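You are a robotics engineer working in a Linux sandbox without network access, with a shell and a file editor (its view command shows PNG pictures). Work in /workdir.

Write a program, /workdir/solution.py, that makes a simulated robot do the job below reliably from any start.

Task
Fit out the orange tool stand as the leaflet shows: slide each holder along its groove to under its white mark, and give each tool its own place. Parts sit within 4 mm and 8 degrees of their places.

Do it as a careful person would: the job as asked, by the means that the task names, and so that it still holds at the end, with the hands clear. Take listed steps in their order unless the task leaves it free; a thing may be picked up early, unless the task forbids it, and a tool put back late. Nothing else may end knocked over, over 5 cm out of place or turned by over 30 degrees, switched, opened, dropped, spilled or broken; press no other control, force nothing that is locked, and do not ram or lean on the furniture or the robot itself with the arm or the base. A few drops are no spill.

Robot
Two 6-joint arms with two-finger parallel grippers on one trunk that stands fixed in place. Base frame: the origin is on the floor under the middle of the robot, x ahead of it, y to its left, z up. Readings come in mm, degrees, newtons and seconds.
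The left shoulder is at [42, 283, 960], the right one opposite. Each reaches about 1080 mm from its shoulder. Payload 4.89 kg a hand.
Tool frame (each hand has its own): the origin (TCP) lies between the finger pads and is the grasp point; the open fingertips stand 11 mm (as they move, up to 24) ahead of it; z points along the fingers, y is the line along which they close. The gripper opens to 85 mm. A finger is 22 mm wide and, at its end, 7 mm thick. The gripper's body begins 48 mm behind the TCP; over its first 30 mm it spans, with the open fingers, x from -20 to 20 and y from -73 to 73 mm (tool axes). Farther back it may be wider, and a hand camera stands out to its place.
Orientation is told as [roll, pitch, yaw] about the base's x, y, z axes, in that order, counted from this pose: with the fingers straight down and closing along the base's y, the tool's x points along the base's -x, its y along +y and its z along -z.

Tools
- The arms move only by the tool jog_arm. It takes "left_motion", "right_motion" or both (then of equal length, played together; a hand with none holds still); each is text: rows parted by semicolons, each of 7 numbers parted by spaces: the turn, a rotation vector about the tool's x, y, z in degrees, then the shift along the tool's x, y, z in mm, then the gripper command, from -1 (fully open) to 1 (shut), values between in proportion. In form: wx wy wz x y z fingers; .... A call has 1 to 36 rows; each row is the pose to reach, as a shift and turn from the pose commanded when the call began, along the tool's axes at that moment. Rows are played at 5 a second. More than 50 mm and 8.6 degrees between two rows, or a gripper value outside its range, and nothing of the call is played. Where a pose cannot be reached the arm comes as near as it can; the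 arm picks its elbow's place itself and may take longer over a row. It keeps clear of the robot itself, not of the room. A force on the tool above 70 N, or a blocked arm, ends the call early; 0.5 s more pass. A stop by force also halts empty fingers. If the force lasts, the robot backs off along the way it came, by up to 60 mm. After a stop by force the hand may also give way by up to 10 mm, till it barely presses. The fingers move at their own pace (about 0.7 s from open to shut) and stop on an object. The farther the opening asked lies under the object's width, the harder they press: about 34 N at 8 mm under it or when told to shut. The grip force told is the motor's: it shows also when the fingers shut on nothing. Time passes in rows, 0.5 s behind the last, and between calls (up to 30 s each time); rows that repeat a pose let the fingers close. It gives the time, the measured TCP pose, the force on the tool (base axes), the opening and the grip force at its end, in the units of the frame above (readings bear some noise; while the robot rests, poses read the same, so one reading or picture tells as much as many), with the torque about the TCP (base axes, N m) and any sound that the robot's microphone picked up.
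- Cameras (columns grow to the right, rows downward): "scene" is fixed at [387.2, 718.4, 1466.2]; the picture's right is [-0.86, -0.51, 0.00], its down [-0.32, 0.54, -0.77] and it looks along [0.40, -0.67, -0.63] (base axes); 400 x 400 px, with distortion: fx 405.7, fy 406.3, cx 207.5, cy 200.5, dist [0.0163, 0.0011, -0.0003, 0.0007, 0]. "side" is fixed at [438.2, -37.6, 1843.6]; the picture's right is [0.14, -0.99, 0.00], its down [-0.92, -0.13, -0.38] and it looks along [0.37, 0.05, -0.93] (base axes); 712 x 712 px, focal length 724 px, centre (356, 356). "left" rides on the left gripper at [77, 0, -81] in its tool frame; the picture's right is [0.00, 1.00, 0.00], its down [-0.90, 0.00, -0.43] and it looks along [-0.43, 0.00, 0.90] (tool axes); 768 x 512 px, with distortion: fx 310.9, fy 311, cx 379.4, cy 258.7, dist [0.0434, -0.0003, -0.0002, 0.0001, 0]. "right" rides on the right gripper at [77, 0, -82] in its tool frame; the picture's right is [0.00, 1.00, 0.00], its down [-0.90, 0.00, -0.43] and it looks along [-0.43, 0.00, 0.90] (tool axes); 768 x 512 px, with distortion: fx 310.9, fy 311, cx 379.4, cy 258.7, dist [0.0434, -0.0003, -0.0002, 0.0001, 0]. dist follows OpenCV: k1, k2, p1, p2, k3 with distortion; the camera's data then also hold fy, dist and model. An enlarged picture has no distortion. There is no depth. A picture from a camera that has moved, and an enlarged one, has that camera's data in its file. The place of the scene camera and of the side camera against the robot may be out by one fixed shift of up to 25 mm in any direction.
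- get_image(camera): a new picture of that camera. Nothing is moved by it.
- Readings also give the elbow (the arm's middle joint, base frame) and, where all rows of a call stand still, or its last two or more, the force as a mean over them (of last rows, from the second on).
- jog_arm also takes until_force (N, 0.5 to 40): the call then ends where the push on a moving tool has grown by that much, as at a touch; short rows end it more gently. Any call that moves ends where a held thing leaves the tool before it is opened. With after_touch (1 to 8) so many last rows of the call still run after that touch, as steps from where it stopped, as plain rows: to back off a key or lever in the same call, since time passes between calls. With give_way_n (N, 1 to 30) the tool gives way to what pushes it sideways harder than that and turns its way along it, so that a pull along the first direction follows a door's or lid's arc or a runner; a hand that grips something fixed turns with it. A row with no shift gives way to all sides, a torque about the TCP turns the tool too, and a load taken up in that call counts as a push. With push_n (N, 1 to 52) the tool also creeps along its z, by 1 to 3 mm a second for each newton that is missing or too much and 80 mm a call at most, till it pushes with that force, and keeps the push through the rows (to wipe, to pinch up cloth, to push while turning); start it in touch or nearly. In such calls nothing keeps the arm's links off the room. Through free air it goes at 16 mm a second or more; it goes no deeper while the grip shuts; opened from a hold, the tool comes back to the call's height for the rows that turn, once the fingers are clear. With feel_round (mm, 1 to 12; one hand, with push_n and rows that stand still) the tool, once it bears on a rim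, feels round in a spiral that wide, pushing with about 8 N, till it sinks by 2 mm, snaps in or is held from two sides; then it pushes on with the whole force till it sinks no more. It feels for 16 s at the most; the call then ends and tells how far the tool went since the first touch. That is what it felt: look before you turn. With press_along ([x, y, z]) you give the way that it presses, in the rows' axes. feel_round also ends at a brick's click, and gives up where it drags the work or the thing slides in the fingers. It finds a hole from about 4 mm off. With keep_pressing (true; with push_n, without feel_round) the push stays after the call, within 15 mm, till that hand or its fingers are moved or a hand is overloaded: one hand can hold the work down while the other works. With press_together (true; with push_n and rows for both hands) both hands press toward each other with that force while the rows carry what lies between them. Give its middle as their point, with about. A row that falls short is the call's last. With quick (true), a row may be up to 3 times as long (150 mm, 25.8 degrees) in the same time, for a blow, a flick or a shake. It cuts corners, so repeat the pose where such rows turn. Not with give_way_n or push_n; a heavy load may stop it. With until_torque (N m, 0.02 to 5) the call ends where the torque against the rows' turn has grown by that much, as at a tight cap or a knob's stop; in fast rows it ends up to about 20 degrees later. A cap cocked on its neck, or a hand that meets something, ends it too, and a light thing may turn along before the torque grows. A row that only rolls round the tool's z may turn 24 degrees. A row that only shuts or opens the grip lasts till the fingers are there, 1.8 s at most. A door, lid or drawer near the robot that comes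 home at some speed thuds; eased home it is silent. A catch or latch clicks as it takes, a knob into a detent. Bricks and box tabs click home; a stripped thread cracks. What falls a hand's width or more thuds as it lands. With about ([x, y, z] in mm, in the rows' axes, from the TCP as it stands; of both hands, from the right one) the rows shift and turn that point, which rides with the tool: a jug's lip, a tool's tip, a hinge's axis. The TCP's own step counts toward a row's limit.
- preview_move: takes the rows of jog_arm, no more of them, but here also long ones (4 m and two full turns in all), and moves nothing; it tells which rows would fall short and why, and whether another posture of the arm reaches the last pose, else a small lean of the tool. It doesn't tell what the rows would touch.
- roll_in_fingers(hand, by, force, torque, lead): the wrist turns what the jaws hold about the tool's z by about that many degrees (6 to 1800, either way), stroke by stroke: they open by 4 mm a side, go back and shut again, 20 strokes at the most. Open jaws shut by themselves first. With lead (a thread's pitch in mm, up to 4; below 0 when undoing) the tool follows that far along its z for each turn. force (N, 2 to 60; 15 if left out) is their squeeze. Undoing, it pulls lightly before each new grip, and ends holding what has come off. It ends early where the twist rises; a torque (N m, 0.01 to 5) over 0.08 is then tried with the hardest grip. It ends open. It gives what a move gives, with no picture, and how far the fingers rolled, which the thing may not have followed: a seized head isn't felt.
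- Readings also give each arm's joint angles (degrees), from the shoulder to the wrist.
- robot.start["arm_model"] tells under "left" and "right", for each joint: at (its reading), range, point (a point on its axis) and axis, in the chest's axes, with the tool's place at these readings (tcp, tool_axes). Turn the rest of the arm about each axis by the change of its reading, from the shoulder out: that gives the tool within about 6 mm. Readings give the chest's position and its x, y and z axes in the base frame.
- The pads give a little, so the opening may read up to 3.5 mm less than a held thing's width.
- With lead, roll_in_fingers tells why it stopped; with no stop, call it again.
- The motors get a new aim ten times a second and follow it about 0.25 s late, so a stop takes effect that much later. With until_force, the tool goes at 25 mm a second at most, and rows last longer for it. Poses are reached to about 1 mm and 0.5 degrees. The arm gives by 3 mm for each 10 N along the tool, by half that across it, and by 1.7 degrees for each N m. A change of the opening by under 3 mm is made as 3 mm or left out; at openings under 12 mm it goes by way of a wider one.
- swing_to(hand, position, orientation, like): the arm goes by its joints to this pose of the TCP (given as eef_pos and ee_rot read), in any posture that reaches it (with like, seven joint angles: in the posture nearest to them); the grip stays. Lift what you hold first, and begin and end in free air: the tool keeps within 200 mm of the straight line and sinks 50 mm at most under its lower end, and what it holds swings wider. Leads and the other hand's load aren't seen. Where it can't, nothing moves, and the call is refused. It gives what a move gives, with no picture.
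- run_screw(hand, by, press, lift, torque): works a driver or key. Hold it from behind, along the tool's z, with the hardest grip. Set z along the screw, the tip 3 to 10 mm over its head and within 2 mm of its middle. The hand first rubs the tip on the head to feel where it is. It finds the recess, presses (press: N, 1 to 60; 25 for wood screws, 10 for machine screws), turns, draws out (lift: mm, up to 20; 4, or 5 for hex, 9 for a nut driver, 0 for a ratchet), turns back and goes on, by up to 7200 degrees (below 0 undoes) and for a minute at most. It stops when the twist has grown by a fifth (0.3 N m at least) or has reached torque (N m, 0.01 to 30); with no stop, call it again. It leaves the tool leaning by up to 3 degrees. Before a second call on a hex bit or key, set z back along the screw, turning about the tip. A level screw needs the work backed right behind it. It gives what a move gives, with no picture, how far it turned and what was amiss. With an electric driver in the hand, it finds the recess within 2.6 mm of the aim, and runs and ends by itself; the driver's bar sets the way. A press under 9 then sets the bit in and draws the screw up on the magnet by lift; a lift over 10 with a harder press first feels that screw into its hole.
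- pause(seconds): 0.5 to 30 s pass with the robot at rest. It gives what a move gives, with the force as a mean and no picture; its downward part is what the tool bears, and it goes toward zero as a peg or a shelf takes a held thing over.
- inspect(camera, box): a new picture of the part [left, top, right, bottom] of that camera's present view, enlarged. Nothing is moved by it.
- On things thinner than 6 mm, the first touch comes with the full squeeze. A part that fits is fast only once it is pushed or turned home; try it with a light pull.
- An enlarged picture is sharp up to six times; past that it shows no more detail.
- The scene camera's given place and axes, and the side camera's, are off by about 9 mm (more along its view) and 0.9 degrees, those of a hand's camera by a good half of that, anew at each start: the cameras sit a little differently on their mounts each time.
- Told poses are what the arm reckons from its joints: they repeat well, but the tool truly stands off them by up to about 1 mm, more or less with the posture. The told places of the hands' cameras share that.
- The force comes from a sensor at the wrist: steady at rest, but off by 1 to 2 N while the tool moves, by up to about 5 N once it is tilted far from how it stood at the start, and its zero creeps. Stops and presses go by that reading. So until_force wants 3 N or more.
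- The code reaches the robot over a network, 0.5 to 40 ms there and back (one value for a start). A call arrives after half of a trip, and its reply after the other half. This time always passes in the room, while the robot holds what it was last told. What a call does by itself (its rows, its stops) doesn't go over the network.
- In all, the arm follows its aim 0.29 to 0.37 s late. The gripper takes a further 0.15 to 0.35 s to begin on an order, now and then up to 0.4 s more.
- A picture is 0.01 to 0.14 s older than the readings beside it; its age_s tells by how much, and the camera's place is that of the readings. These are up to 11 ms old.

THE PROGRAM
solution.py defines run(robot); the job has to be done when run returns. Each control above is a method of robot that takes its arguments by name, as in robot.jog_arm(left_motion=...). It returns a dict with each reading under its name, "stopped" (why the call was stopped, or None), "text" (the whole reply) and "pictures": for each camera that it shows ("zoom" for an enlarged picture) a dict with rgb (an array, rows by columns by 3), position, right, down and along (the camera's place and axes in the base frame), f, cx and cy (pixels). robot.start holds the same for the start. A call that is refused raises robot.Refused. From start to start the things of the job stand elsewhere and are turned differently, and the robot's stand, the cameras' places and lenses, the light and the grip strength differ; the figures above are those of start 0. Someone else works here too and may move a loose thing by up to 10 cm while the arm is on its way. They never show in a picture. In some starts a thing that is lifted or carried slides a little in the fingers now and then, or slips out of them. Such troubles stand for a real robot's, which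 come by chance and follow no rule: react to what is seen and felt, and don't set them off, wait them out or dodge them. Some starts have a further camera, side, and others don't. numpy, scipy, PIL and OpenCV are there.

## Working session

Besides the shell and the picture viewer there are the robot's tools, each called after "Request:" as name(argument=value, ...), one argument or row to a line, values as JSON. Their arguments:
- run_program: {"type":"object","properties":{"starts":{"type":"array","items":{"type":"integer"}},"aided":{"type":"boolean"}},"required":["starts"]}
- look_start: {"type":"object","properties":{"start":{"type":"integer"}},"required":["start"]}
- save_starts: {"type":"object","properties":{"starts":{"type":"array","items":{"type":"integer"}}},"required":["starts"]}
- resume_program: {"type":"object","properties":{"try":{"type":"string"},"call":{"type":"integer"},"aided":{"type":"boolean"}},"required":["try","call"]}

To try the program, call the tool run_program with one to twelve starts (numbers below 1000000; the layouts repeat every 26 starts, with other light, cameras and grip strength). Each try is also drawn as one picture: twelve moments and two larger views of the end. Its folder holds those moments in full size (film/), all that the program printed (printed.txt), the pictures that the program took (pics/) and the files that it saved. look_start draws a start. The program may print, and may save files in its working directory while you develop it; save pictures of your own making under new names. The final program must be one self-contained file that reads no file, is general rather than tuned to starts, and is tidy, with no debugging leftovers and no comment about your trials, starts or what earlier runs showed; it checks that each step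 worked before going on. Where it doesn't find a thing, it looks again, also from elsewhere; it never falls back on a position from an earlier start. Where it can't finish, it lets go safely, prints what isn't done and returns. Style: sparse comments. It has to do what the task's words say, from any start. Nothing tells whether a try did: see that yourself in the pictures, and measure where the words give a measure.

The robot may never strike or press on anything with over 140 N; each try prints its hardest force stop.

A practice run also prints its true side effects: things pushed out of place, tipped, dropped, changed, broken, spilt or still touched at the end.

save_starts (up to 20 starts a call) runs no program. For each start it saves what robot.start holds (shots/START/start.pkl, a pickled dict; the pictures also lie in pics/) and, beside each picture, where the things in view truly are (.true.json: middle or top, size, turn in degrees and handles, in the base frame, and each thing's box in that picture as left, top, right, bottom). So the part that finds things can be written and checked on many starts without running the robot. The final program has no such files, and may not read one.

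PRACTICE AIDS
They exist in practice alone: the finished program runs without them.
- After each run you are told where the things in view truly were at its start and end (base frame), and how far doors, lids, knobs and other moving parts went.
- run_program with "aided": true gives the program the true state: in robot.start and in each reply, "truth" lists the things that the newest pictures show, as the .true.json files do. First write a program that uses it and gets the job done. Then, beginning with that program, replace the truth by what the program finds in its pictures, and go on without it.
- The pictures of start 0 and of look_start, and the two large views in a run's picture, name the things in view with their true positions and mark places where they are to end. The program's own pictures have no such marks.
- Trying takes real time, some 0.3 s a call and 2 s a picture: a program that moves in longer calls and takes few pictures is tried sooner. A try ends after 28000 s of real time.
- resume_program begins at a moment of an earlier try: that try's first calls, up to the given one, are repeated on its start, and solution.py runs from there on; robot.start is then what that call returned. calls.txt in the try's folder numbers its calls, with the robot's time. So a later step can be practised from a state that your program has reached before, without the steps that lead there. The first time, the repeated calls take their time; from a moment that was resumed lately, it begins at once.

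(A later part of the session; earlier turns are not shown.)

```bash
cd /workdir; cat src/i_plan.py src/d_parts.py src/b_stand.py
```

```text
# ---------------------------------------------------------------- choosing a grasp

BACK, CLEAR = 60.0, 32.0


class Rating:
    """The cost of each of many ways for the tool, and the loose parts that block it. tools has a row for each
    station of the ways; at the last one the fingers open and draw back. carried are the load's gaps to the bodies."""

    def __init__(self, shop, arm, part, tools, closed, opened, back, carried=FAR, margin=4):
        self.bodies, stations = shop.bodies(part), len(tools)
        loose = np.array([isinstance(body, Part) and not body.placed and body.name != "disc" for body in self.bodies])
        self.tools = np.concatenate([tools, [tools[-1] @ shift(0, 0, -d) for d in (0, 0.4 * back, back)]])
        q = self.q = joints(arm.hand, self.tools).reshape(*self.tools.shape[:2], 6)
        live = np.all(np.abs(np.diff(q, axis=0)) < 40, axis=(0, 2))
        gap, self.promise = np.full((len(live), len(loose)), FAR), np.where(live, 0.0, -np.inf)
        np.minimum(gap, carried, out=gap)
        for k in dict.fromkeys([stations, stations - 1, len(q) - 1, *range(len(q))]):
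            index = np.flatnonzero(live)
            balls = arm.balls(q[k, index], np.broadcast_to(closed if k < stations else opened, live.shape)[index])
            balls[:, np.r_[:33, -9:0], 3] += margin
            gap[index] = np.minimum(gap[index], gaps(balls, self.bodies))
            least = gap[index][:, ~loose].min(axis=1)
            if k in (0, stations - 1, len(q) - 1):
                least = np.minimum(least, arm.own_gap(balls, arm.other.rest) + margin + 2)
            live[index] = least > 2
            self.promise[index] += np.minimum(least, 2) + 30 * live[index]
        self.blocked = (gap < 3) & loose
        tight = 3 * np.clip(1 - gap / [6 if body.name == "bench" else 14 for body in self.bodies], 0, 1) ** 2
        self.cost = np.where(live, tight.sum(axis=1) + 6 * self.blocked.sum(axis=1) + 3 * strain(q).max(axis=0) ** 2, np.inf)

    def blockers(self, index):
        return [body for body, blocked in zip(self.bodies, self.blocked[index]) if blocked]


def lifts(T):
    return np.array([shift(0, 0, z) @ T for z in (50, 25, 0)])


class Options:
    """The best way to use each of a part's grasps along a path, among the part's symmetries."""

    def __init__(self, shop, arm, part, path, back, carried=FAR, wanted=None):
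        T, width, _ = part.model.grasps
        self.wanted = np.arange(len(T)) if wanted is None else np.flatnonzero(wanted)
        self.count = len(part.model.symmetries)
        self.hands = (part.model.symmetries @ T[self.wanted, None]).reshape(-1, 4, 4)
        width = np.repeat(width[self.wanted], self.count)
        self.rating = Rating(shop, arm, part, path[:, None] @ self.hands, width, width + SPARE, back, carried)
        self.cost = np.full(len(T), np.inf)
        self.cost[self.wanted] = self.rating.cost.reshape(-1, self.count).min(axis=1)

    def best(self, grasp):
        first = np.searchsorted(self.wanted, grasp) * self.count
        return first + np.argmin(self.rating.cost[first:first + self.count])


class Pick:
    """How an arm takes a part: hand is the tool's pose in the part's frame, hold the part's in the tool's once the
    fingers have shut, away the poses that lift it out, swept the balls that must stay clear."""

    def __init__(self, arm, part, cost, hand, hold, width, ratings):
        self.arm, self.part, self.cost, self.hand, self.hold, self.width = arm, part, cost, hand, hold, width
        rating, index = ratings[0]
        self.start, self.away = rating.q[-1, index], inv(rating.tools[-3, index]) @ rating.tools[-5::-1, index]
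        self.blockers = list(dict.fromkeys(body for rating, index in ratings for body in rating.blockers(index)))
        self.q = np.vstack([rating.q[:, index] for rating, index in ratings])

    @property
    def swept(self):
        return self.arm.balls(self.q, self.width + SPARE, moved(self.hold, self.part.model.balls)).reshape(-1, 4)


def cheapest(picks):
    return min(picks, key=lambda pick: pick.cost, default=None)


def direct_pick(shop, part, T, places, failed=()):
    """The best grasp of a part lying at T that also suits its place, given each arm's options there."""
    grasps, width, own = part.model.grasps
    picks = []
    for arm, place in zip(shop.arms, places):
        pick = Options(shop, arm, part, lifts(T), BACK, wanted=place.cost < np.inf)
        cost = own + pick.cost + place.cost + 0.3 * arm.parked + shunned(failed, arm, grasps)
        k = np.argmin(cost)
        if cost[k] < np.inf:
            i = pick.best(k)
            ratings = [(pick.rating, i), (place.rating, place.best(k))]
            picks.append(Pick(arm, part, cost[k], pick.hands[i], inv(pick.hands[i]), width[k], ratings))
    return cheapest(picks)


def shunned(failed, arm, hands):
    """A cost for the tool poses that are turned much like those of picks that failed."""
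    return sum(1.5 * (np.einsum("sij,nij->ns", (pick.part.model.symmetries @ pick.hand)[:, :3, :3], hands[:, :3, :3])
                      .max(axis=1) > 2.9) for pick in failed if pick.arm is arm)


def any_pick(shop, part, failed=()):
    """The best grasp by which a part can be taken from where it is, if need be a skewed one, and set down again."""
    model, rng, picks = part.model, shop.rng, []
    grasps, width, own = model.grasps
    down = -model.rests[0][2, :3] @ model.symmetries[:, :3, :3]
    steep = np.max(np.einsum("sj,nj->ns", down, grasps[:, :3, 2]) - np.abs(down @ grasps[:, :3, 1].T).T, axis=1)
    own = own + 12 * np.maximum(0.6 - steep, 0)
    limit = np.array([16, 8, 16, 4, 0, 3.0])
    for arm in shop.arms:
        count = 60000
        k, spin = rng.integers(len(grasps), size=count), rng.integers(len(model.symmetries), size=count)
        skew = limit * rng.uniform(-1, 1, (count, 6)) * (rng.random((count, 1)) < 0.8)
        for _ in range(5):
            square = model.symmetries[spin] @ grasps[k]
            hands = square @ twists(skew)
            keep = np.flatnonzero(~np.isnan(joints(arm.hand, part.T @ hands)[:, 0]) & ((part.T @ hands)[:, 2, 2] < -0.2))[:2500]
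            fingers = moved(hands[keep], gripper(width[k[keep]] + SPARE))
            keep = keep[np.min(part.shape.distance(fingers[..., :3]) - fingers[..., 3], axis=1) > 0.5]
            if not len(keep):
                break
            k, spin, skew, square, hands = k[keep], spin[keep], skew[keep], square[keep], hands[keep]
            lifted = shift(0, 0, 20) @ part.T @ hands
            tools = np.array([lifted @ shift(0, 0, -BACK), lifted, part.T @ hands])
            rating = Rating(shop, arm, part, tools, width[k], width[k] + SPARE, BACK, margin=1)
            cost = rating.cost + own[k] + (norm(skew[:, :3] * (1, 0, 0.7)) / 8) ** 2 + shunned(failed, arm, hands)
            order = np.lexsort((-rating.promise, cost))[:25]
            i = order[0]
            if cost[i] < np.inf:
                hold = inv(square[i] @ twists(skew[i:i + 1] * (0, 1, 0, 1, 0, 1))[0])
                picks.append(Pick(arm, part, cost[i], hands[i], hold, width[k[i]], [(rating, i)]))
            if cost[i] < 3:
                break
            order = np.tile(order, 40)
            k, spin = k[order], spin[order]
            skew = np.clip(skew[order] + 0.2 * limit * rng.normal(size=(len(order), 6)), -limit, limit)
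    return cheapest(picks)


# ---------------------------------------------------------------- the parts
# A holder's frame has the stand's axes when it hangs, and starts at the lower edge of its back plate.

NECK, PEG_HEIGHT, HOLE_DEPTH, HOLE_PITCH = 35.8, 14.0, -27.5, 38.0
SPARE = 14.0


def tongue(width):
    y = (-width / 2, width / 2)
    return [box((-1.6, 0), y, (0, NECK + 1.6)), box((-1.6, 7.9), y, (NECK, NECK + 1.6)), box((6.3, 7.9), y, (NECK, 51.5))]


def rack_shape(height, bore):
    holes = [(ring(bore, z) + (HOLE_DEPTH, y, 0), normal)
             for y in (-HOLE_PITCH, 0, HOLE_PITCH) for z, normal in ((height, EZ), (0, -EZ))]
    return Shape([box((-45.6, -1.6), (-56, 56), (0, height)), *tongue(70)], holes)


def pocket_shape():
    body = Solid(np.vstack([outline((-43.6, -1.6), (-31, 31), z, 4) for z in (0, 31.7)]))
    return Shape([body, *tongue(50)], [(outline((-41.2, -4), (-28.6, 28.6), 31.7, 1.6), EZ)])


def peg_shape():
    axis = shift(0, 0, PEG_HEIGHT) @ turn(EY, -90)
    return Shape([lathe((6.5, 1.6), (6.5, 52), frame=axis), lathe((6.5, 50), (8.5, 52), (8.5, 57), (5, 60), frame=axis),
                  *tongue(34)], spacing=2)


def centre_shape(*head):
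    return Shape([lathe((5, 0), (6, 1.5), (7, 40))] + [lathe(*profile) for profile in head], spacing=2)


def tool_shape(*shaft):
    handle = lathe((8, 11.2), (12.3, 20), (12.3, 66), (8.5, 74), sides=6)
    return Shape([handle, lathe((7.75, 0), (7.75, 11.2)), lathe(*shaft, sides=12)])


def cork_shape(radius=3.0):
    inner = np.array([14, 25, 33]) - radius
    signs = np.array(list(itertools.product((-1, 1), repeat=3)))
    bulge = unit(np.array([p for p in itertools.product((0, 0.45, 1), repeat=3) if max(p) == 1]))
    body = Solid(np.vstack([sign * (inner + radius * bulge) for sign in signs]))
    ridges = [(np.array([a, b]) * inner + radius * unit(a + b), unit(a + b))
              for a, b in itertools.combinations(signs, 2) if a @ b == 1]
    return Shape([body], ridges)


def ring_shape(outer, inner, thickness):
    z = thickness / 2
    return Shape([lathe((outer, -z), (outer, z), sides=36)], [(ring(inner, z), EZ), (ring(inner, -z), -EZ)])


def spins(count, *flips):
    """The turns about z, and the half turns about other axes, that leave a part as it was."""
    turns = [turn(EZ, 360 * k / count) for k in range(count)]
    return np.array(turns + [T @ turn(axis, 180) for axis in flips for T in turns])


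class Model:
    """A kind of part. paint is its colour against the bench's and the spread of that, seen at the core points.
    It is laid out with the direction down downward. A grip is a middle, a closing axis, a width and a cost."""

    def __init__(self, shape, paint, core, down, grips, symmetries=spins(1)):
        self.shape, self.paint, self.core, self.grips = shape, np.array(paint), np.array(core, float), grips
        self.symmetries, self.balls = symmetries, shape.balls()
        self.round = len(symmetries) >= 24
        self.rests = self.resting_poses(down)

    def resting_poses(self, down):
        """The poses in which it can stay on the bench with its core over the origin, the usual one first."""
        planes = ConvexHull(self.shape.extent).equations
        middle = np.average(self.balls[:, :3], axis=0, weights=self.balls[:, 3] ** 2)
        feet = middle - (planes @ np.r_[middle, 1])[:, None] * planes[:, :3]
        steady = planes[(feet @ planes[:, :3].T + planes[:, 3]).max(axis=1) < 0.3, :3]
        downs = [min(steady, key=lambda normal: angle(normal, down)) if np.max(steady @ down) > 0.99 else down]
        for normal in steady:
            if np.max(self.symmetries[:, :3, :3] @ normal @ np.transpose(downs)) < 0.96:
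                downs.append(normal)
        turns = [swing(normal, -EZ) for normal in downs]
        return [shift(*-apply(T, self.core).mean(axis=0)[:2], -apply(T, self.shape.extent)[:, 2].min()) @ T for T in turns]

    def outlines(self):
        """For each of DIRECTIONS, evenly picked edge points that show from there, and the edges' directions."""
        rows = []
        for direction in DIRECTIONS:
            index = self.shape.visible(self.shape.middle + 300 * direction)
            length = np.cumsum(self.shape.weight[index] * norm(np.cross(self.shape.along[index], direction)))
            rows.append(index[np.searchsorted(length, (np.arange(40) + 0.5) / 40 * length[-1])])
        return self.shape.points[rows].astype(np.float32), self.shape.along[rows].astype(np.float32)

    def grasps(self):
        """Tool poses in the part's frame, one of each symmetric set, with their widths and costs."""
        rows, known = [], set()
        x, z = np.meshgrid(np.arange(-10, 11, 2.0), np.arange(-35, 0, 2.0))
        for middle, axis, width, cost in self.grips:
            pads = np.array([np.c_[x.ravel(), np.full(x.size, y), z.ravel() + fingertip(width)] for y in (-width / 2, width / 2)])
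            hand = np.vstack([gripper(width + 4), gripper(width + SPARE), moved(shift(0, 0, -20), gripper(width + SPARE))])
            for tilt, spin, depth in itertools.product(range(0, 360, 15), (0, 180), (1, 4, 7.5, 12, 17)):
                T = shift(middle) @ swing(EY, axis) @ turn(EY, tilt) @ turn(EZ, spin) @ shift(0, 0, depth - fingertip(width))
                key = min(map(tuple, (self.symmetries @ T)[:, :3].reshape(-1, 12).round(2)))
                area = 4 * np.sum(self.shape.distance(apply(T, pads)) < 1.5, axis=1).min()
                if key not in known and area > 70 and np.min(self.shape.distance(apply(T, hand[:, :3])) - hand[:, 3]) > 0.5:
                    rows.append((T, width, cost + 250 / area + 4 * (1 - self.in_sight(inv(T), width)) ** 2))
                known.add(key)
        return tuple(map(np.array, zip(*rows)))

    def in_sight(self, hold, width):
        """The share of the part's outline that the camera of the hand that holds it sees."""
        eye = CAMERA[:3, 3]
        side = np.argmax(DIRECTIONS @ (apply(inv(hold), eye) - self.shape.middle))
        points = apply(hold, self.outlines[0][side])
        local = apply(inv(CAMERA), points)
        seen = np.all(np.abs(local[:, :2]) < local[:, 2:] * (1.15, 0.75), axis=1) & ~behind(gripper(width)[:-3], eye, points)
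        return np.mean(seen & ~self.shape.hides(apply(inv(hold), eye), self.outlines[0][side]))


def directions(count):
    z, a = np.linspace(-1, 1, 2 * count + 1)[1::2], 2.39996 * np.arange(count)
    return np.c_[np.sqrt(1 - z * z) * np.cos(a), np.sqrt(1 - z * z) * np.sin(a), z]


DIRECTIONS = directions(120)


def rack_model(height, bore, paint):
    grips = [((-23.6, side * y, height / 2), EX, 44, 0) for y in (47, 51) for side in (-1, 1)]
    grips += [((-30, y, height / 2), EZ, height, 1) for y in (-19, 19)]
    grips += [((-0.8, 0, 40), EY, 70, 3), ((-18.85, 0, height - 2), EX, 53.5, 2)]
    return Model(rack_shape(height, bore), paint, [(-30, y, 12) for y in (-47, -19, 19, 47)], -EZ, grips)


def centre_model(paint, width, levels, *head):
    grips = [((0, 0, z), EY, width, 0) for z in levels] + [((0, 0, 24), EY, 13.2, 1)]
    return Model(centre_shape(*head), paint, [(0, 0, 50), (0, 0, 60)], -EZ, grips, spins(24))


def tool_model(paint, *shaft):
    grips = [((0, 0, z), EX, 24.6, 0) for z in (36, 50)]
    return Model(tool_shape(*shaft), paint, [(0, 0, z) for z in (25, 40, 55)], -EY, grips, spins(6))


def models():
    wood = (0, 0.085, 0.075), (0.3, 0.035, 0.04)
    return {
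        "red tool": tool_model([(-0.8, 0.92, -0.15), (0.4, 0.25, 0.12)], (2, 0), (2, -50), (0.3, -60)),
        "green tool": tool_model([(0, -0.7, 0.2), (0.35, 0.2, 0.15)], (2.25, 0), (2.25, -65), (0.3, -75)),
        "blue tool": tool_model([(-0.35, -0.52, -0.78), (0.35, 0.15, 0.15)], (3, 0), (1.6, -85)),
        "tape": Model(ring_shape(38, 25, 24), [(0.1, 0, 0.5), (0.5, 0.08, 0.25)], ring(31.5, 0, 8), -EZ,
                      [((0, 0, 0), EY, 76, 0)], spins(24, EX)),
        "disc": Model(ring_shape(50, 13, 12), [(-0.8, 0.25, 0.04), (0.5, 0.15, 0.08)], ring(35, 0, 8), -EX,
                      [((0, y, 0), EZ, 12, 0) for y in (33, 40)], spins(24)),
        "gold centre": centre_model([(-0.35, 0.16, 0.7), (0.45, 0.14, 0.25)], 24.8, (63,), [(10.4, 40), (10.4, 60)],
                                    [(10.4, 58), (12.4, 60), (12.4, 70)], [(2, 70), (0.3, 75)]),
        "walnut rack": rack_model(27.7, 7.6, [(-0.8, 0.07, -0.11), (0.4, 0.06, 0.08)]),
        "pocket": Model(pocket_shape(), [(-0.7, -0.13, -0.22), (0.4, 0.08, 0.12)], [(-24, y, 16) for y in (-15, 0, 15)], -EZ,
                        [((-25, 0, 18), EY, 62, 0), ((-21.8, 0, 15), EX, 43.6, 1), ((-17.85, 0, 30), EX, 51.5, 2)]),
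        "beech rack": rack_model(21.7, 4.5, wood),
        "cork block": Model(cork_shape(), wood,
                            [(0, y, z) for y in (-10, 10) for z in (-15, 15)], -EX,
                            [((0, 0, z), axis, width, 0) for z in (5, 19) for axis, width in ((EY, 50), (EX, 28))]
                            + [((0, 0, 0), EZ, 66, 0)], spins(2, EX)),
        "black centre": centre_model([(-1.2, -0.04, -0.11), (0.45, 0.08, 0.1)], 21.8, (54,),
                                     [(10.9, 40), (10.9, 63.7), (8, 67)], [(8, 66), (8, 74)], [(2, 74), (0.3, 79)]),
        "silver centre": centre_model([(-0.43, -0.03, -0.09), (0.25, 0.07, 0.09)], 24, (52,), [(12, 40), (12, 60), (0.3, 80)]),
        "peg": Model(peg_shape(), wood, [(x, 0, PEG_HEIGHT) for x in (-22, -36, -50)], -EZ,
                     [((-30, 0, PEG_HEIGHT), axis, 13, 0) for axis in (EY, EZ)] + [((-0.8, 0, 28), EY, 34, 2)])}


class Part(Body):
    def __init__(self, name, model):
        super().__init__(name, model.shape)
        self.model, self.placed, self.last_seen = model, False, None

    @property
    def middle(self):
        return apply(self.T, self.shape.middle)

    def off(self, T):
        """How far it is from a pose, in mm and degrees, whichever way round it may be."""
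        degrees = min(apart(self.T @ S, T)[1] for S in self.model.symmetries)
        if self.model.round:
            degrees = min(angle(self.T[:3, :3] @ S[:3, 2], T[:3, 2]) for S in self.model.symmetries)
        return norm(self.middle - apply(T, self.shape.middle)), degrees


# ---------------------------------------------------------------- the stand and the bench
# The stand's frame lies on the bench under the middle of the board's face: x into the board, y left, z up.

BOARD_END, BOARD_TOP = 230.0, 240.0
BOTTOM_GROOVE, MIDDLE_GROOVE, TOP_GROOVE = GROOVES = 48.7, 126.7, 204.7
MARKS = {"pocket": (-125.0, BOTTOM_GROOVE), "walnut rack": (35.0, MIDDLE_GROOVE), "beech rack": (160.0, TOP_GROOVE),
         "inner peg": (-75.0, TOP_GROOVE), "outer peg": (-178.0, TOP_GROOVE)}
MARK_CENTRES = np.array([(0, y, z + 20) for y, z in MARKS.values()])
BENCH_LOW, BENCH_HIGH = np.array([-282.0, -451.0]), np.array([205.0, 720.0])


def face_line(y, z):
    return np.array([(0, y[0], z[0]), (0, y[1], z[0]), (0, y[1], z[1]), (0, y[0], z[1])], float), -EX


def board_shape():
    levels = [4.0] + [z + d for z in GROOVES for d in (-1.3, 8.6)] + [BOARD_TOP]
    slats = [face_line((-BOARD_END, BOARD_END), levels[i:i + 2]) for i in range(0, 8, 2)]
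    marks = [face_line((y + 11, y - 11), (z - 7, z + 7)) for _, y, z in MARK_CENTRES]
    return Shape([], slats + marks, plain=[box((0, 18), (-BOARD_END, BOARD_END), (4, BOARD_TOP))], orange=True)


def plain(*solids):
    return Shape([], plain=solids)


def furniture():
    """What stands fixed around the board."""
    feet = [box((-121, 41), (y - 12, y + 12), (0, 5)) for y in (-195, 195)]
    posts = [box((18, 38), (y - 12, y + 12), (0, 232)) for y in (-195, 195)]
    leaflet = box((0, 60), (-252, 252), (-10, 305), shift(211, 0, 123) @ turn(EY, 27.8))
    holes = [(ring(7.7, 45) + (-46, 346 + y, 0), EZ) for y in (-58, 0, 58)]
    return {"bench": plain(box((-282, 411), (-451, 1400), (-60, 0))),
            "board": board_shape(),
            "feet": Shape(feet),
            "posts": Shape(posts),
            "shelf": plain(box((208, 460), (-245, 245), (0, 110)), leaflet),
            "block": Shape([box((-66, -26), (261, 431), (0, 45))], holes),
            "disc stand": Shape([box((-115, -75), (-419, -315), (0, 26))]),
            "clamp post": plain(box((-5, 45), (480, 530), (0, 142))),
            "bowl kit": plain(box((-240, -125), (483, 960), (0, 24)), box((-125, -85), (572, 960), (0, 24)),
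                              lathe((66, 0), (66, 42), frame=shift(10, 635, 0)), box((-125, 65), (738, 960), (0, 50))),
            "bowl leaflet": plain(box((150, 420), (610, 1100), (0, 300)))}
```

```bash
cd /workdir; cat src/e_vision.py src/f_search.py; cat dev_log.py
```

```text
# ---------------------------------------------------------------- pictures

class View:
    """An undistorted picture, the tool's pose, the error of the camera's seat and the robot's balls before it."""

    def __init__(self, picture, tool, mount, balls):
        self.rgb = np.ascontiguousarray(picture["rgb"], np.uint8)
        self.f, self.centre = float(picture["f"]), np.array([picture["cx"], picture["cy"]], float)
        self.tool, self.mount, self.balls, self.size = tool, mount, balls, np.array(self.rgb.shape[1::-1])
        r, g, b = cv2.split(16 * np.sqrt(cv2.GaussianBlur(self.rgb.astype(np.float32), (0, 0), 0.7) + 4))
        self.tone = cv2.merge([(r + 2 * g + b) / 4, 1.2 * (r - g), 0.8 * ((r + g) / 2 - b)])
        self.noise = np.median(norm(self.tone[2::4, ::4] - self.tone[:-2:4, ::4])) / 2

    @property
    def T(self):
        return self.tool @ CAMERA @ self.mount

    def project(self, points):
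        local = apply(inv(self.T), points)
        return local[..., :2] / np.maximum(local[..., 2:], 1.0) * self.f + self.centre

    def shows(self, points, others=()):
        """Which points are in the picture and behind neither the robot nor the other bodies."""
        pixels, eye = self.project(points), self.T[:3, 3]
        seen = np.all((pixels > 4) & (pixels < self.size - 5), axis=1) & ((points - eye) @ self.T[:3, 2] > 20)
        seen[seen] = ~behind(self.balls, eye, points[seen])
        for body in others:
            back = inv(body.T)
            seen[seen] = ~body.shape.hides(apply(back, eye), apply(back, points[seen]), 0.6)
        return seen


def behind(balls, eye, points):
    """Which points lie behind the balls."""
    centres = balls[:, :3] - eye
    length = norm(points - eye)[:, None]
    along = (points - eye) / length @ centres.T
    inside = (balls[:, 3] + 0.8) ** 2 - norm(centres) ** 2 + along ** 2
    return np.any((inside > 0) & (along > 40) & (along < length), axis=1)


def sample(image, pixels):
    flat = pixels.reshape(-1, 2).astype(np.float32)
    padded = np.resize(flat, (len(flat) // 1024 + 1, 1024, 2))
    values = cv2.remap(image, padded, None, cv2.INTER_LINEAR, borderMode=cv2.BORDER_REPLICATE)
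    return values.reshape(-1, *image.shape[2:])[:len(flat)].reshape(pixels.shape[:-1] + image.shape[2:])


class Match:
    """The picture edges that lie near the edges of a posed shape."""

    def __init__(self, view, shape, T, others, reach):
        self.view = view
        index = shape.visible(apply(inv(T), view.T[:3, 3]))
        index = index[view.shows(apply(T, shape.points[index]), others)]
        world = apply(T, shape.points[index])
        pixels = view.project(world)
        tangent = view.project(world + shape.along[index] @ T[:3, :3].T) - pixels
        scale = view.f / np.maximum(norm(world - view.T[:3, 3]), 1)
        keep = norm(tangent) > 0.15 * scale
        self.index, self.points, self.pixels = index[keep], shape.points[index[keep]], pixels[keep]
        self.weight = (shape.weight[index] * np.minimum(norm(tangent) / scale, 1))[keep]
        if not keep.any():
            return
        self.scale = np.median(scale)
        tangent = unit(tangent[keep])
        self.normal = tangent[:, ::-1] * (1, -1)
        half = int(np.clip(reach * self.scale, 3, 45)) + 2
        steps = np.arange(-half, half + 1)
        line = self.pixels[:, None] + steps[None, :, None] * self.normal[:, None]
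        profile = sum(sample(view.tone, line + k * tangent[:, None]) for k in (-3, -1.5, 0, 1.5, 3)) / 5
        change = (profile[:, 2:] - profile[:, :-2]) / 2
        slope = np.maximum(-change[..., 1], 0) if shape.orange else norm(change)
        before, here, after = slope[:, :-2], slope[:, 1:-1], slope[:, 2:]
        peak = np.where((here >= before) & (here > after), here, 0)
        fine = 0.5 * (before - after) / np.minimum(before - 2 * here + after, -1e-6)
        best = np.argsort(-peak, axis=1)[:, :5]
        self.offset = np.take_along_axis(steps[2:-2] + np.clip(fine, -0.5, 0.5), best, 1)
        floor = 6.0 if shape.orange else max(1.5 * view.noise, 1.2)
        contrast = np.maximum(np.take_along_axis(peak, best, 1) / floor - 0.6, 0) ** 2
        self.strength = contrast / (1 + contrast)

    def pull(self, points, spread):
        """Per sample: the way to the likeliest edge in pixels, the trust in it and how well it fits."""
        gone = np.sum((self.view.project(points) - self.pixels) * self.normal, axis=1)
        miss = self.offset - gone[:, None]
        chance = self.strength * np.exp(-0.5 * (miss / max(spread * self.scale, 0.8)) ** 2)
        total = chance.sum(axis=1) + 1e-9
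        return (chance * miss).sum(axis=1) / total, self.weight * total / (total + 0.15), chance.max(axis=1)

    def equations(self, T, centre, spread):
        """Normal equations for a twist of the shape about centre."""
        points, camera = apply(T, self.points), self.view.T
        miss, trust, _ = self.pull(points, spread)
        local = apply(inv(camera), points)
        slope = np.c_[self.normal, -np.sum(self.normal * local[:, :2], axis=1) / local[:, 2]]
        slope = slope * (self.view.f / local[:, 2:]) @ camera[:3, :3].T
        J = np.c_[np.cross(points - centre, slope), slope]
        trust = trust / (1 + (0.3 * self.scale) ** 2)
        return J.T @ (J * trust[:, None]), J.T @ (trust * miss)


def matches(views, shape, T, others, reach):
    found = [Match(view, shape, T, others, reach) for view in views]
    return [m for m in found if len(m.index) >= 6]


class Fit:
    """Moves a shape onto its edges. freedom has a column for each twist about the pivot that may happen.
    agreement is the share of the visible edges that the pictures confirm, seen their length in samples."""

    def __init__(self, views, shape, T, freedom, others=(), spreads=(3.0, 1.2, 0.5), pivot=None):
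        state, self.information = np.zeros(freedom.shape[1]), np.zeros((6, 6))
        self.pivot = shape.middle if pivot is None else pivot
        for spread in spreads:
            found = matches(views, shape, T, others, 2.5 * spread)
            for _ in range(10 if found else 0):
                centre = apply(T, self.pivot)
                self.information, g = map(sum, zip(*(m.equations(T, centre, spread) for m in found)))
                H = freedom.T @ self.information @ freedom + np.eye(len(state))
                step = 1.3 * np.linalg.solve(H, freedom.T @ g - state)
                state, move = state + step, freedom @ step
                T = shift(centre) @ twist(move) @ shift(-centre) @ T
                if norm(move[3:]) + shape.radius * norm(move[:3]) < 0.02 * spread:
                    break
        self.T, self.seen = T, sum(m.weight.sum() for m in found)
        self.agreement = sum(m.weight @ m.pull(apply(T, m.points), 0.5)[2] for m in found) / (self.seen + 3.0)


def freedoms(turns=(0, 0, 0), shifts=(0, 0, 0), frame=np.eye(4)):
    """Columns for Fit from the degrees and mm that are likely about and along a frame's axes."""
    return np.kron(np.eye(2), frame[:3, :3]) * np.r_[np.radians(turns), shifts]


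# ---------------------------------------------------------------- finding the stand

def find_stand(views, rng):
    """The stand's rough pose: where its face covers the most orange and its surroundings the least."""
    y, z = np.meshgrid(np.arange(-240, 241, 20.0), [-12, 15, 35, 70, 110, 150, 190, 230, 255])
    points = np.c_[0 * y.ravel(), y.ravel(), z.ravel()]
    sign = np.where((np.abs(points[:, 1]) < BOARD_END) & (points[:, 2] > 0) & (points[:, 2] < BOARD_TOP), 1.0, -2.0)
    masks = []
    for view in views:
        r, g, b = cv2.split(cv2.GaussianBlur(view.rgb.astype(np.float32), (0, 0), 1) + 4)
        mask = ((r > 1.5 * g) & (r > 3.6 * b) & (g > 1.4 * b) & (r > 60)).astype(np.float32)
        masks.append(cv2.GaussianBlur(np.pad(mask[1:-1, 1:-1], 1), (0, 0), 3))
    trials = rng.normal(size=(6000, 4)) * (130, 130, 25, 10) + (900, 0, 750, 0)
    for _ in range(12):
        T = np.tile(np.eye(4), (len(trials), 1, 1))
        T[:, :3, :3], T[:, :3, 3] = Rotation.from_euler("z", trials[:, 3:], degrees=True).as_matrix(), trials[:, :3]
        score = sum(sample(mask, view.project(apply(T, points))) @ sign for view, mask in zip(views, masks))
        best = trials[np.argsort(-score)[:40]]
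        trials = rng.multivariate_normal(best.mean(0), 1.5 * np.cov(best.T) + 0.05 * np.eye(4), 600)
    return T[np.argmax(score)]


def finger_pads():
    face = outline((-10.3, 10.3), (-26.6, 9.5), 0, 1.9)[:, [0, 2, 1]]
    pads = Shape([Solid(np.vstack([face + 42.4 * side * EY, face + 49.9 * side * EY])) for side in (-1, 1)], spacing=1.5)
    pads.sharp[:] = False
    return pads


def calibrate(views, board, feet, mounts):
    """Fits the stand's pose and the cameras' true seats to the views of the stand and of the open fingers."""
    pads = finger_pads()
    for spreads in (8, 4, 2, 1), (2, 1, 0.5), (1, 0.5):
        sightings = []
        for view in views:
            fit = Fit([view], board.shape, board.T, freedoms((1, 1, 1), (10, 10, 10)), spreads=spreads)
            if fit.seen > 120 and fit.agreement > 0.5:
                sightings.append((view, fit, None, (0.1, 0.5)))
        if {id(view.mount) for view, *_ in sightings} != set(map(id, mounts)):
            return False
        for view in views if spreads[0] <= 2 else ():
            fit = Fit([view], feet, board.T, freedoms((1, 1, 1), (5, 5, 5)), [board], spreads)
            if fit.seen > 40 and fit.agreement > 0.45:
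                sightings.append((view, fit, None, (0.1, 0.5)))
            bare, tool = copy.copy(view), view.tool
            bare.balls = view.balls[:0]
            fit = Fit([bare], pads, tool, freedoms((0.3, 0.3, 0.3), (2, 2, 2)), spreads=spreads + (0.3,))
            if fit.agreement > 0.5:
                sightings.append((view, fit, tool, (0.3, 0.3)))
        terms = []
        for view, fit, tool, (degrees, mm) in sightings:
            doubt = np.linalg.inv(fit.information + 1e-6 * np.eye(6)) + np.diag([np.radians(degrees)] * 3 + [mm] * 3) ** 2
            terms.append((view, inv(view.T) @ fit.T, fit.pivot, tool, np.linalg.inv(np.linalg.cholesky(doubt))))

        def misses(x):
            mounts[0][:], mounts[1][:], board.T = map(twist, x.reshape(3, 6))
            rows = [x[:12] / np.tile([0.009] * 3 + [5] * 3, 2), x[12:14] / 2e-4]
            for view, relative, pivot, tool, weight in terms:
                seen, T = view.T @ relative, board.T if tool is None else tool
                rows.append(weight @ np.r_[rotvec(seen @ inv(T)), apply(seen, pivot) - apply(T, pivot)])
            return np.concatenate(rows)

        start = np.concatenate([np.r_[rotvec(T), T[:3, 3]] for T in (*mounts, board.T)])
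        misses(least_squares(misses, start, loss="cauchy", f_scale=3, x_scale=np.tile([0.003] * 3 + [1] * 3, 3)).x)
    return True


# ---------------------------------------------------------------- finding the parts

def worth(rays, distance):
    """How much a camera at the end of each ray tells: the most from near and from above."""
    length = norm(rays)
    return np.minimum(distance / length, 1) ** 1.5 * np.clip(rays[..., 2] / length / 0.8, 0, 1) ** 2


def bell(values, mean, spread):
    return np.exp(-0.5 * np.sum(((values - mean) / spread) ** 2, axis=-1)) / np.prod(spread)


class Search:
    """Looks for parts that rest at the cells, which are points on the bench."""

    def __init__(self, views, cells, bench, screens):
        self.cells, self.screens, self.views, self.tints, self.grains, weights = cells, screens, [], [], [], []
        for view in views:
            weight = view.shows(cells + 25 * EZ, screens) * worth(view.T[:3, 3] - cells, 200)
            bare = bench[view.shows(bench, screens)]
            if len(bare) < 8 or not weight.any():
                continue
            r, g, b = cv2.split(np.log(cv2.GaussianBlur(view.rgb.astype(np.float32), (0, 0), 1) + 8))
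            tint = cv2.merge([g, r - g, g - b])
            dx, dy = (cv2.Sobel(view.tone, -1, *order) for order in ((1, 0), (0, 1)))
            xx, yy, xy = (np.sum(a * b, axis=2) for a, b in ((dx, dx), (dy, dy), (dx, dy)))
            grain = cv2.merge([xx - yy, 2 * xy]) / (xx + yy + 9 * np.median(xx + yy) + 30)[..., None]
            self.views.append(view)
            self.tints.append(tint - np.median(sample(tint, view.project(bare)), axis=0))
            self.grains.append(cv2.GaussianBlur(grain, (0, 0), 1.6))
            weights.append(weight)
        weights = np.reshape(weights, (-1, len(cells)))
        self.cover = weights.sum(axis=0)
        weights *= weights > 0.3 * weights.max(axis=0, initial=0)
        self.weights = weights / (weights.sum(axis=0) + 0.02)

    def colour(self, model, cells, points):
        """How well the pictures show the model's paint at points, which have a row for each of the cells."""
        score = np.zeros(points.shape[:-2])
        for view, tint, weight in zip(self.views, self.tints, self.weights[:, cells]):
            seen = sample(tint, view.project(points[weight > 0]))
            mine = bell(seen, *model.paint)
            share = (mine / (mine + bell(seen, (-0.1, 0.005, 0), (0.3, 0.035, 0.045)) + 10)).mean(axis=-1)
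            score[weight > 0] += weight[weight > 0, None] * share
        return score

    def edges(self, model, cells, poses):
        """How well the pictures show the model's outline, for each of the cells and each of the poses there."""
        score = np.zeros((len(cells), len(poses)))
        points, along = model.outlines
        for view, grain, weight in zip(self.views, self.grains, self.weights[:, cells]):
            back, mine = inv(view.T), np.flatnonzero(weight)
            rays = unit(view.T[:3, 3] - self.cells[cells[mine]])
            places = apply(back, self.cells[cells[mine]]).astype(np.float32)
            for k, T in enumerate(poses if len(mine) else ()):
                side = np.argmax(rays @ T[:3, :3] @ DIRECTIONS.T, axis=1)
                R = (back[:3, :3] @ T[:3, :3]).T.astype(np.float32)
                local = (points @ R + (back[:3, :3] @ T[:3, 3]).astype(np.float32))[side] + places[:, None]
                flat, tangent = local[..., :2] / local[..., 2:], (along @ R)[side]
                u, v = np.moveaxis(tangent[..., :2] - flat * tangent[..., 2:], -1, 0)
                seen = sample(grain, flat * view.f + view.centre)
                fit = (seen[..., 0] * (v * v - u * u) - seen[..., 1] * 2 * u * v) / (u * u + v * v + 1e-6)
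                score[mine, k] += weight[mine] * fit.mean(axis=1)
        return score

    def guesses(self, model, rest, count):
        """The likeliest poses for one way of resting, apart from each other."""
        def turned(n):
            same = model.round and abs(rest[2, 2]) > 0.99
            return np.array([turn(EZ, 360 * k / n) @ rest for k in range(1 if same else n)])

        def colour(cells, poses):
            return self.colour(model, cells, self.cells[cells, None, None] + apply(poses, model.core))

        cells = np.arange(len(self.cells))
        cells = np.argsort(-colour(cells, turned(6)).max(axis=1))[:max(len(cells) // 12, 400)]
        poses = turned(int(np.clip(model.shape.radius, 36, 60)))
        score = self.edges(model, cells, poses) * (0.15 + colour(cells, poses))
        found = []
        for _ in range(count):
            i, k = np.unravel_index(np.argmax(score), score.shape)
            if score[i, k] > 0:
                found.append((score[i, k], shift(self.cells[cells[i]]) @ poses[k]))
            near = norm(self.cells[cells] - self.cells[cells[i]]) < 15
            score[np.ix_(near, model.round | (poses[:, 0, :3] @ poses[k, 0, :3] > 0.85))] = 0
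        return found

    def judge(self, model, T, others, loose=False):
        """Fits the model near a pose. Returns a score from 0 to 1 and the fitted pose."""
        cell = np.argmin(norm(self.cells - apply(T, model.core).mean(axis=0)))
        views = [self.views[i] for i in np.argsort(-self.weights[:, cell])[:5] if self.weights[i, cell] > 0]
        fit = Fit(views, model.shape, T, freedoms((4 * loose, 4 * loose, 6), (5, 5, 2)), others)
        colour = self.colour(model, [cell], apply(fit.T, model.core)[None, None])[0, 0]
        return fit.agreement * (0.2 + 0.8 * colour), fit.T

    def find(self, model, others, fallen=False):
        """Score and pose of the best match that is clear of the other bodies."""
        found = []
        for rest in model.rests if fallen else model.rests[:1]:
            found += [(score, T, rest is not model.rests[0]) for score, T in self.guesses(model, rest, 12)]
        found = [guess for guess in sorted(found, key=lambda guess: -guess[0]) if not overlaps(model, guess[1], others, 6)]
        found = [(*self.judge(model, T, others, loose), loose) for _, T, loose in found[:10 if fallen else 5]]
        found = [match for match in found if not overlaps(model, match[1], others, 6)]
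        if not found:
            return 0, None
        score, T, loose = max(found, key=lambda match: match[0])
        nearby = [self.judge(model, shift(step) @ T, others, loose) for step in ring(4.5, 0, 4)]
        return max([(score, T)] + nearby, key=lambda match: match[0])


def overlaps(model, T, bodies, depth):
    return gaps(moved(T, model.balls)[None], [body for body in bodies if body.name not in ("disc stand", "feet")]).min() < -depth
import time as _time, pickle as _pickle, traceback as _tb
np.set_printoptions(precision=2, suppress=True, linewidth=200)
_LOG = open('log.txt', 'w', buffering=1)
_S = dict(t=0, calls=0, pics=0, shop=None)
def log(*a): print(f"[{_S['calls']} t{_S['t']:.0f} c{_time.process_time():.0f}]", *a, file=_LOG)
def six(T): return np.r_[np.degrees(rotvec(T)), T[:3, 3]]
class _Robot:
    def __init__(self, r): self.r, self.start = r, r.start
    def __getattr__(self, n):
        def call(**k):
            rep = getattr(self.r, n)(**k); _S['calls'] += 1; _S['t'] = rep.get('t', _S['t'])
            if n == 'jog_arm' and (rep['stopped'] or 'until_force' in k):
                h = 'left' if 'left_motion' in k else 'right'
                log('   jog', h[0], k.get('until_force'), 'F', np.array(rep[h + '_contact_force']), 'op', rep[h + '_opening'], str(rep['stopped'])[:70])
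            if n == 'jog_arm' and rep.get('sound'): log('   sound', rep['sound'])
            return rep
        return call
def _wrap(cls, name, before=None, after=None):
    f = getattr(cls, name) if cls else globals()[name]
    def g(*a, **k):
        keep = before(*a, **k) if before else None
        try: r = f(*a, **k)
        except Trouble as e:
            log('  !', name, e); raise
        if after: after(keep, r, *a, **k)
        return r
    if cls: setattr(cls, name, g)
    else: globals()[name] = g
def _save(keep, v, arm, *a, **k):
    _S['pics'] += 1; w = _S['shop']
    _pickle.dump(dict(png=cv2.imencode('.png', v.rgb)[1], f=v.f, c=v.centre, balls=v.balls, hand=arm.hand, mount=v.mount.copy(), T=arm.T, q=arm.q, opening=arm.opening,
        load=arm.load and arm.load.name, hold=arm.hold, board=w.board.T, parts={n: (p.T, p.placed) for n, p in w.parts.items()}), open(f"v{_S['pics']:03d}.pkl", 'wb'))
    log('   look', _S['pics'], arm.hand[0])
_wrap(Arm, 'look', None, _save)
_S['fits'] = []
_wrap(Fit, '__init__', None, lambda k, r, fit, *a, **kw: _S.__setitem__('fits', _S['fits'][-40:] + [fit]))
def _ag(n=1): return ' '.join(f'{f.agreement:.2f}/{f.seen:.0f}' for f in _S['fits'][-n:])
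def _st(T): return six(inv(_S['shop'].board.T) @ T)
_wrap(Workshop, 'survey', None, lambda k, r, w: log('survey', six(w.board.T), six(w.left.mount), six(w.right.mount), '\n' + '\n'.join(f'     {n} {None if p.T is None else p.middle}' for n, p in w.parts.items())))
_wrap(Workshop, 'sight_load', lambda w, arm, v: (arm.hold, _S['fits'].clear()), lambda k, r, w, arm, v: log('  hold', six(arm.hold @ inv(k[0])), len(_S['fits']), f"{_S['fits'][0].agreement:.2f} best {max(f.agreement for f in _S['fits']):.2f}/{_S['fits'][0].seen:.0f}"))
_wrap(Workshop, 'sight', None, lambda k, r, w, v, b, near: log('  sight', b.name, apply(r @ inv(b.T), near) - near, six(r @ inv(b.T))[:3], _ag(1 + (b is not w.board))))
_wrap(Workshop, 'confirm', lambda w, v, p: p.T, lambda k, r, w, v, p: log('  confirm', p.name, six(inv(k) @ p.T)))
_wrap(Workshop, 'seek', lambda w, p: log(' seek', p.name), lambda k, r, w, p: log(' found', p.name, p.middle, _st(p.T)))
_wrap(Search, 'find', None, lambda k, r, s, m, *a, **kw: log('   find', [n for n, p in _S['shop'].parts.items() if p.model is m][0], f'{r[0]:.2f}'))
_wrap(Fitter, 'take', lambda w, p: log(' take', p.part.name, p.arm.hand, f'cost {p.cost:.1f} w {p.width}', 'z', (p.part.T @ p.hand)[:3, 2], 'x', (p.part.T @ p.hand)[:3, 0]), lambda k, r, w, p: log('  held', p.arm.opening, p.arm.force))
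_wrap(Fitter, 'set_down', lambda w, arm, *a: (arm.load, log(' set_down'))[0], lambda k, r, w, arm, *a: log('  put', k.name, k.middle, _st(k.T)))
_wrap(Fitter, 'bring', lambda w, arm, s: log(' bring'), lambda k, r, w, arm, s: log('  at z', arm.T[:3, 2], 'x', arm.T[:3, 0]))
_wrap(Fitter, 'push', lambda w, p, pt, way, o: log(' push', p.name, way), lambda k, r, w, *a: log('  pushed', r.hand, r.T[:3, 2], r.T[:3, 0]))
_wrap(Fitter, 'check', None, lambda k, r, w, s, arm: log(' check', s.part.name, s.error(), np.array(s.part.off(s.goal)), _ag()))
_wrap(Fitter, 'do', lambda w, s: log('DO', s.part.name))
_wrap(Hang, 'progress', None, lambda k, r, s, arm, tool: log('   progress', round(r, 1), six(inv(tool(s.entered(r))) @ arm.T)[:3], arm.T[:3, 3] - tool(s.entered(r))[:3, 3]))
_wrap(Fitter, '__init__', None, lambda k, r, w, robot: _S.__setitem__('shop', w))
_run = run
def run(robot):
    try: _run(_Robot(robot))
    except Exception:
        log(_tb.format_exc()); raise
    finally: log('end')
```

View /workdir/runs/013_start0/film.png

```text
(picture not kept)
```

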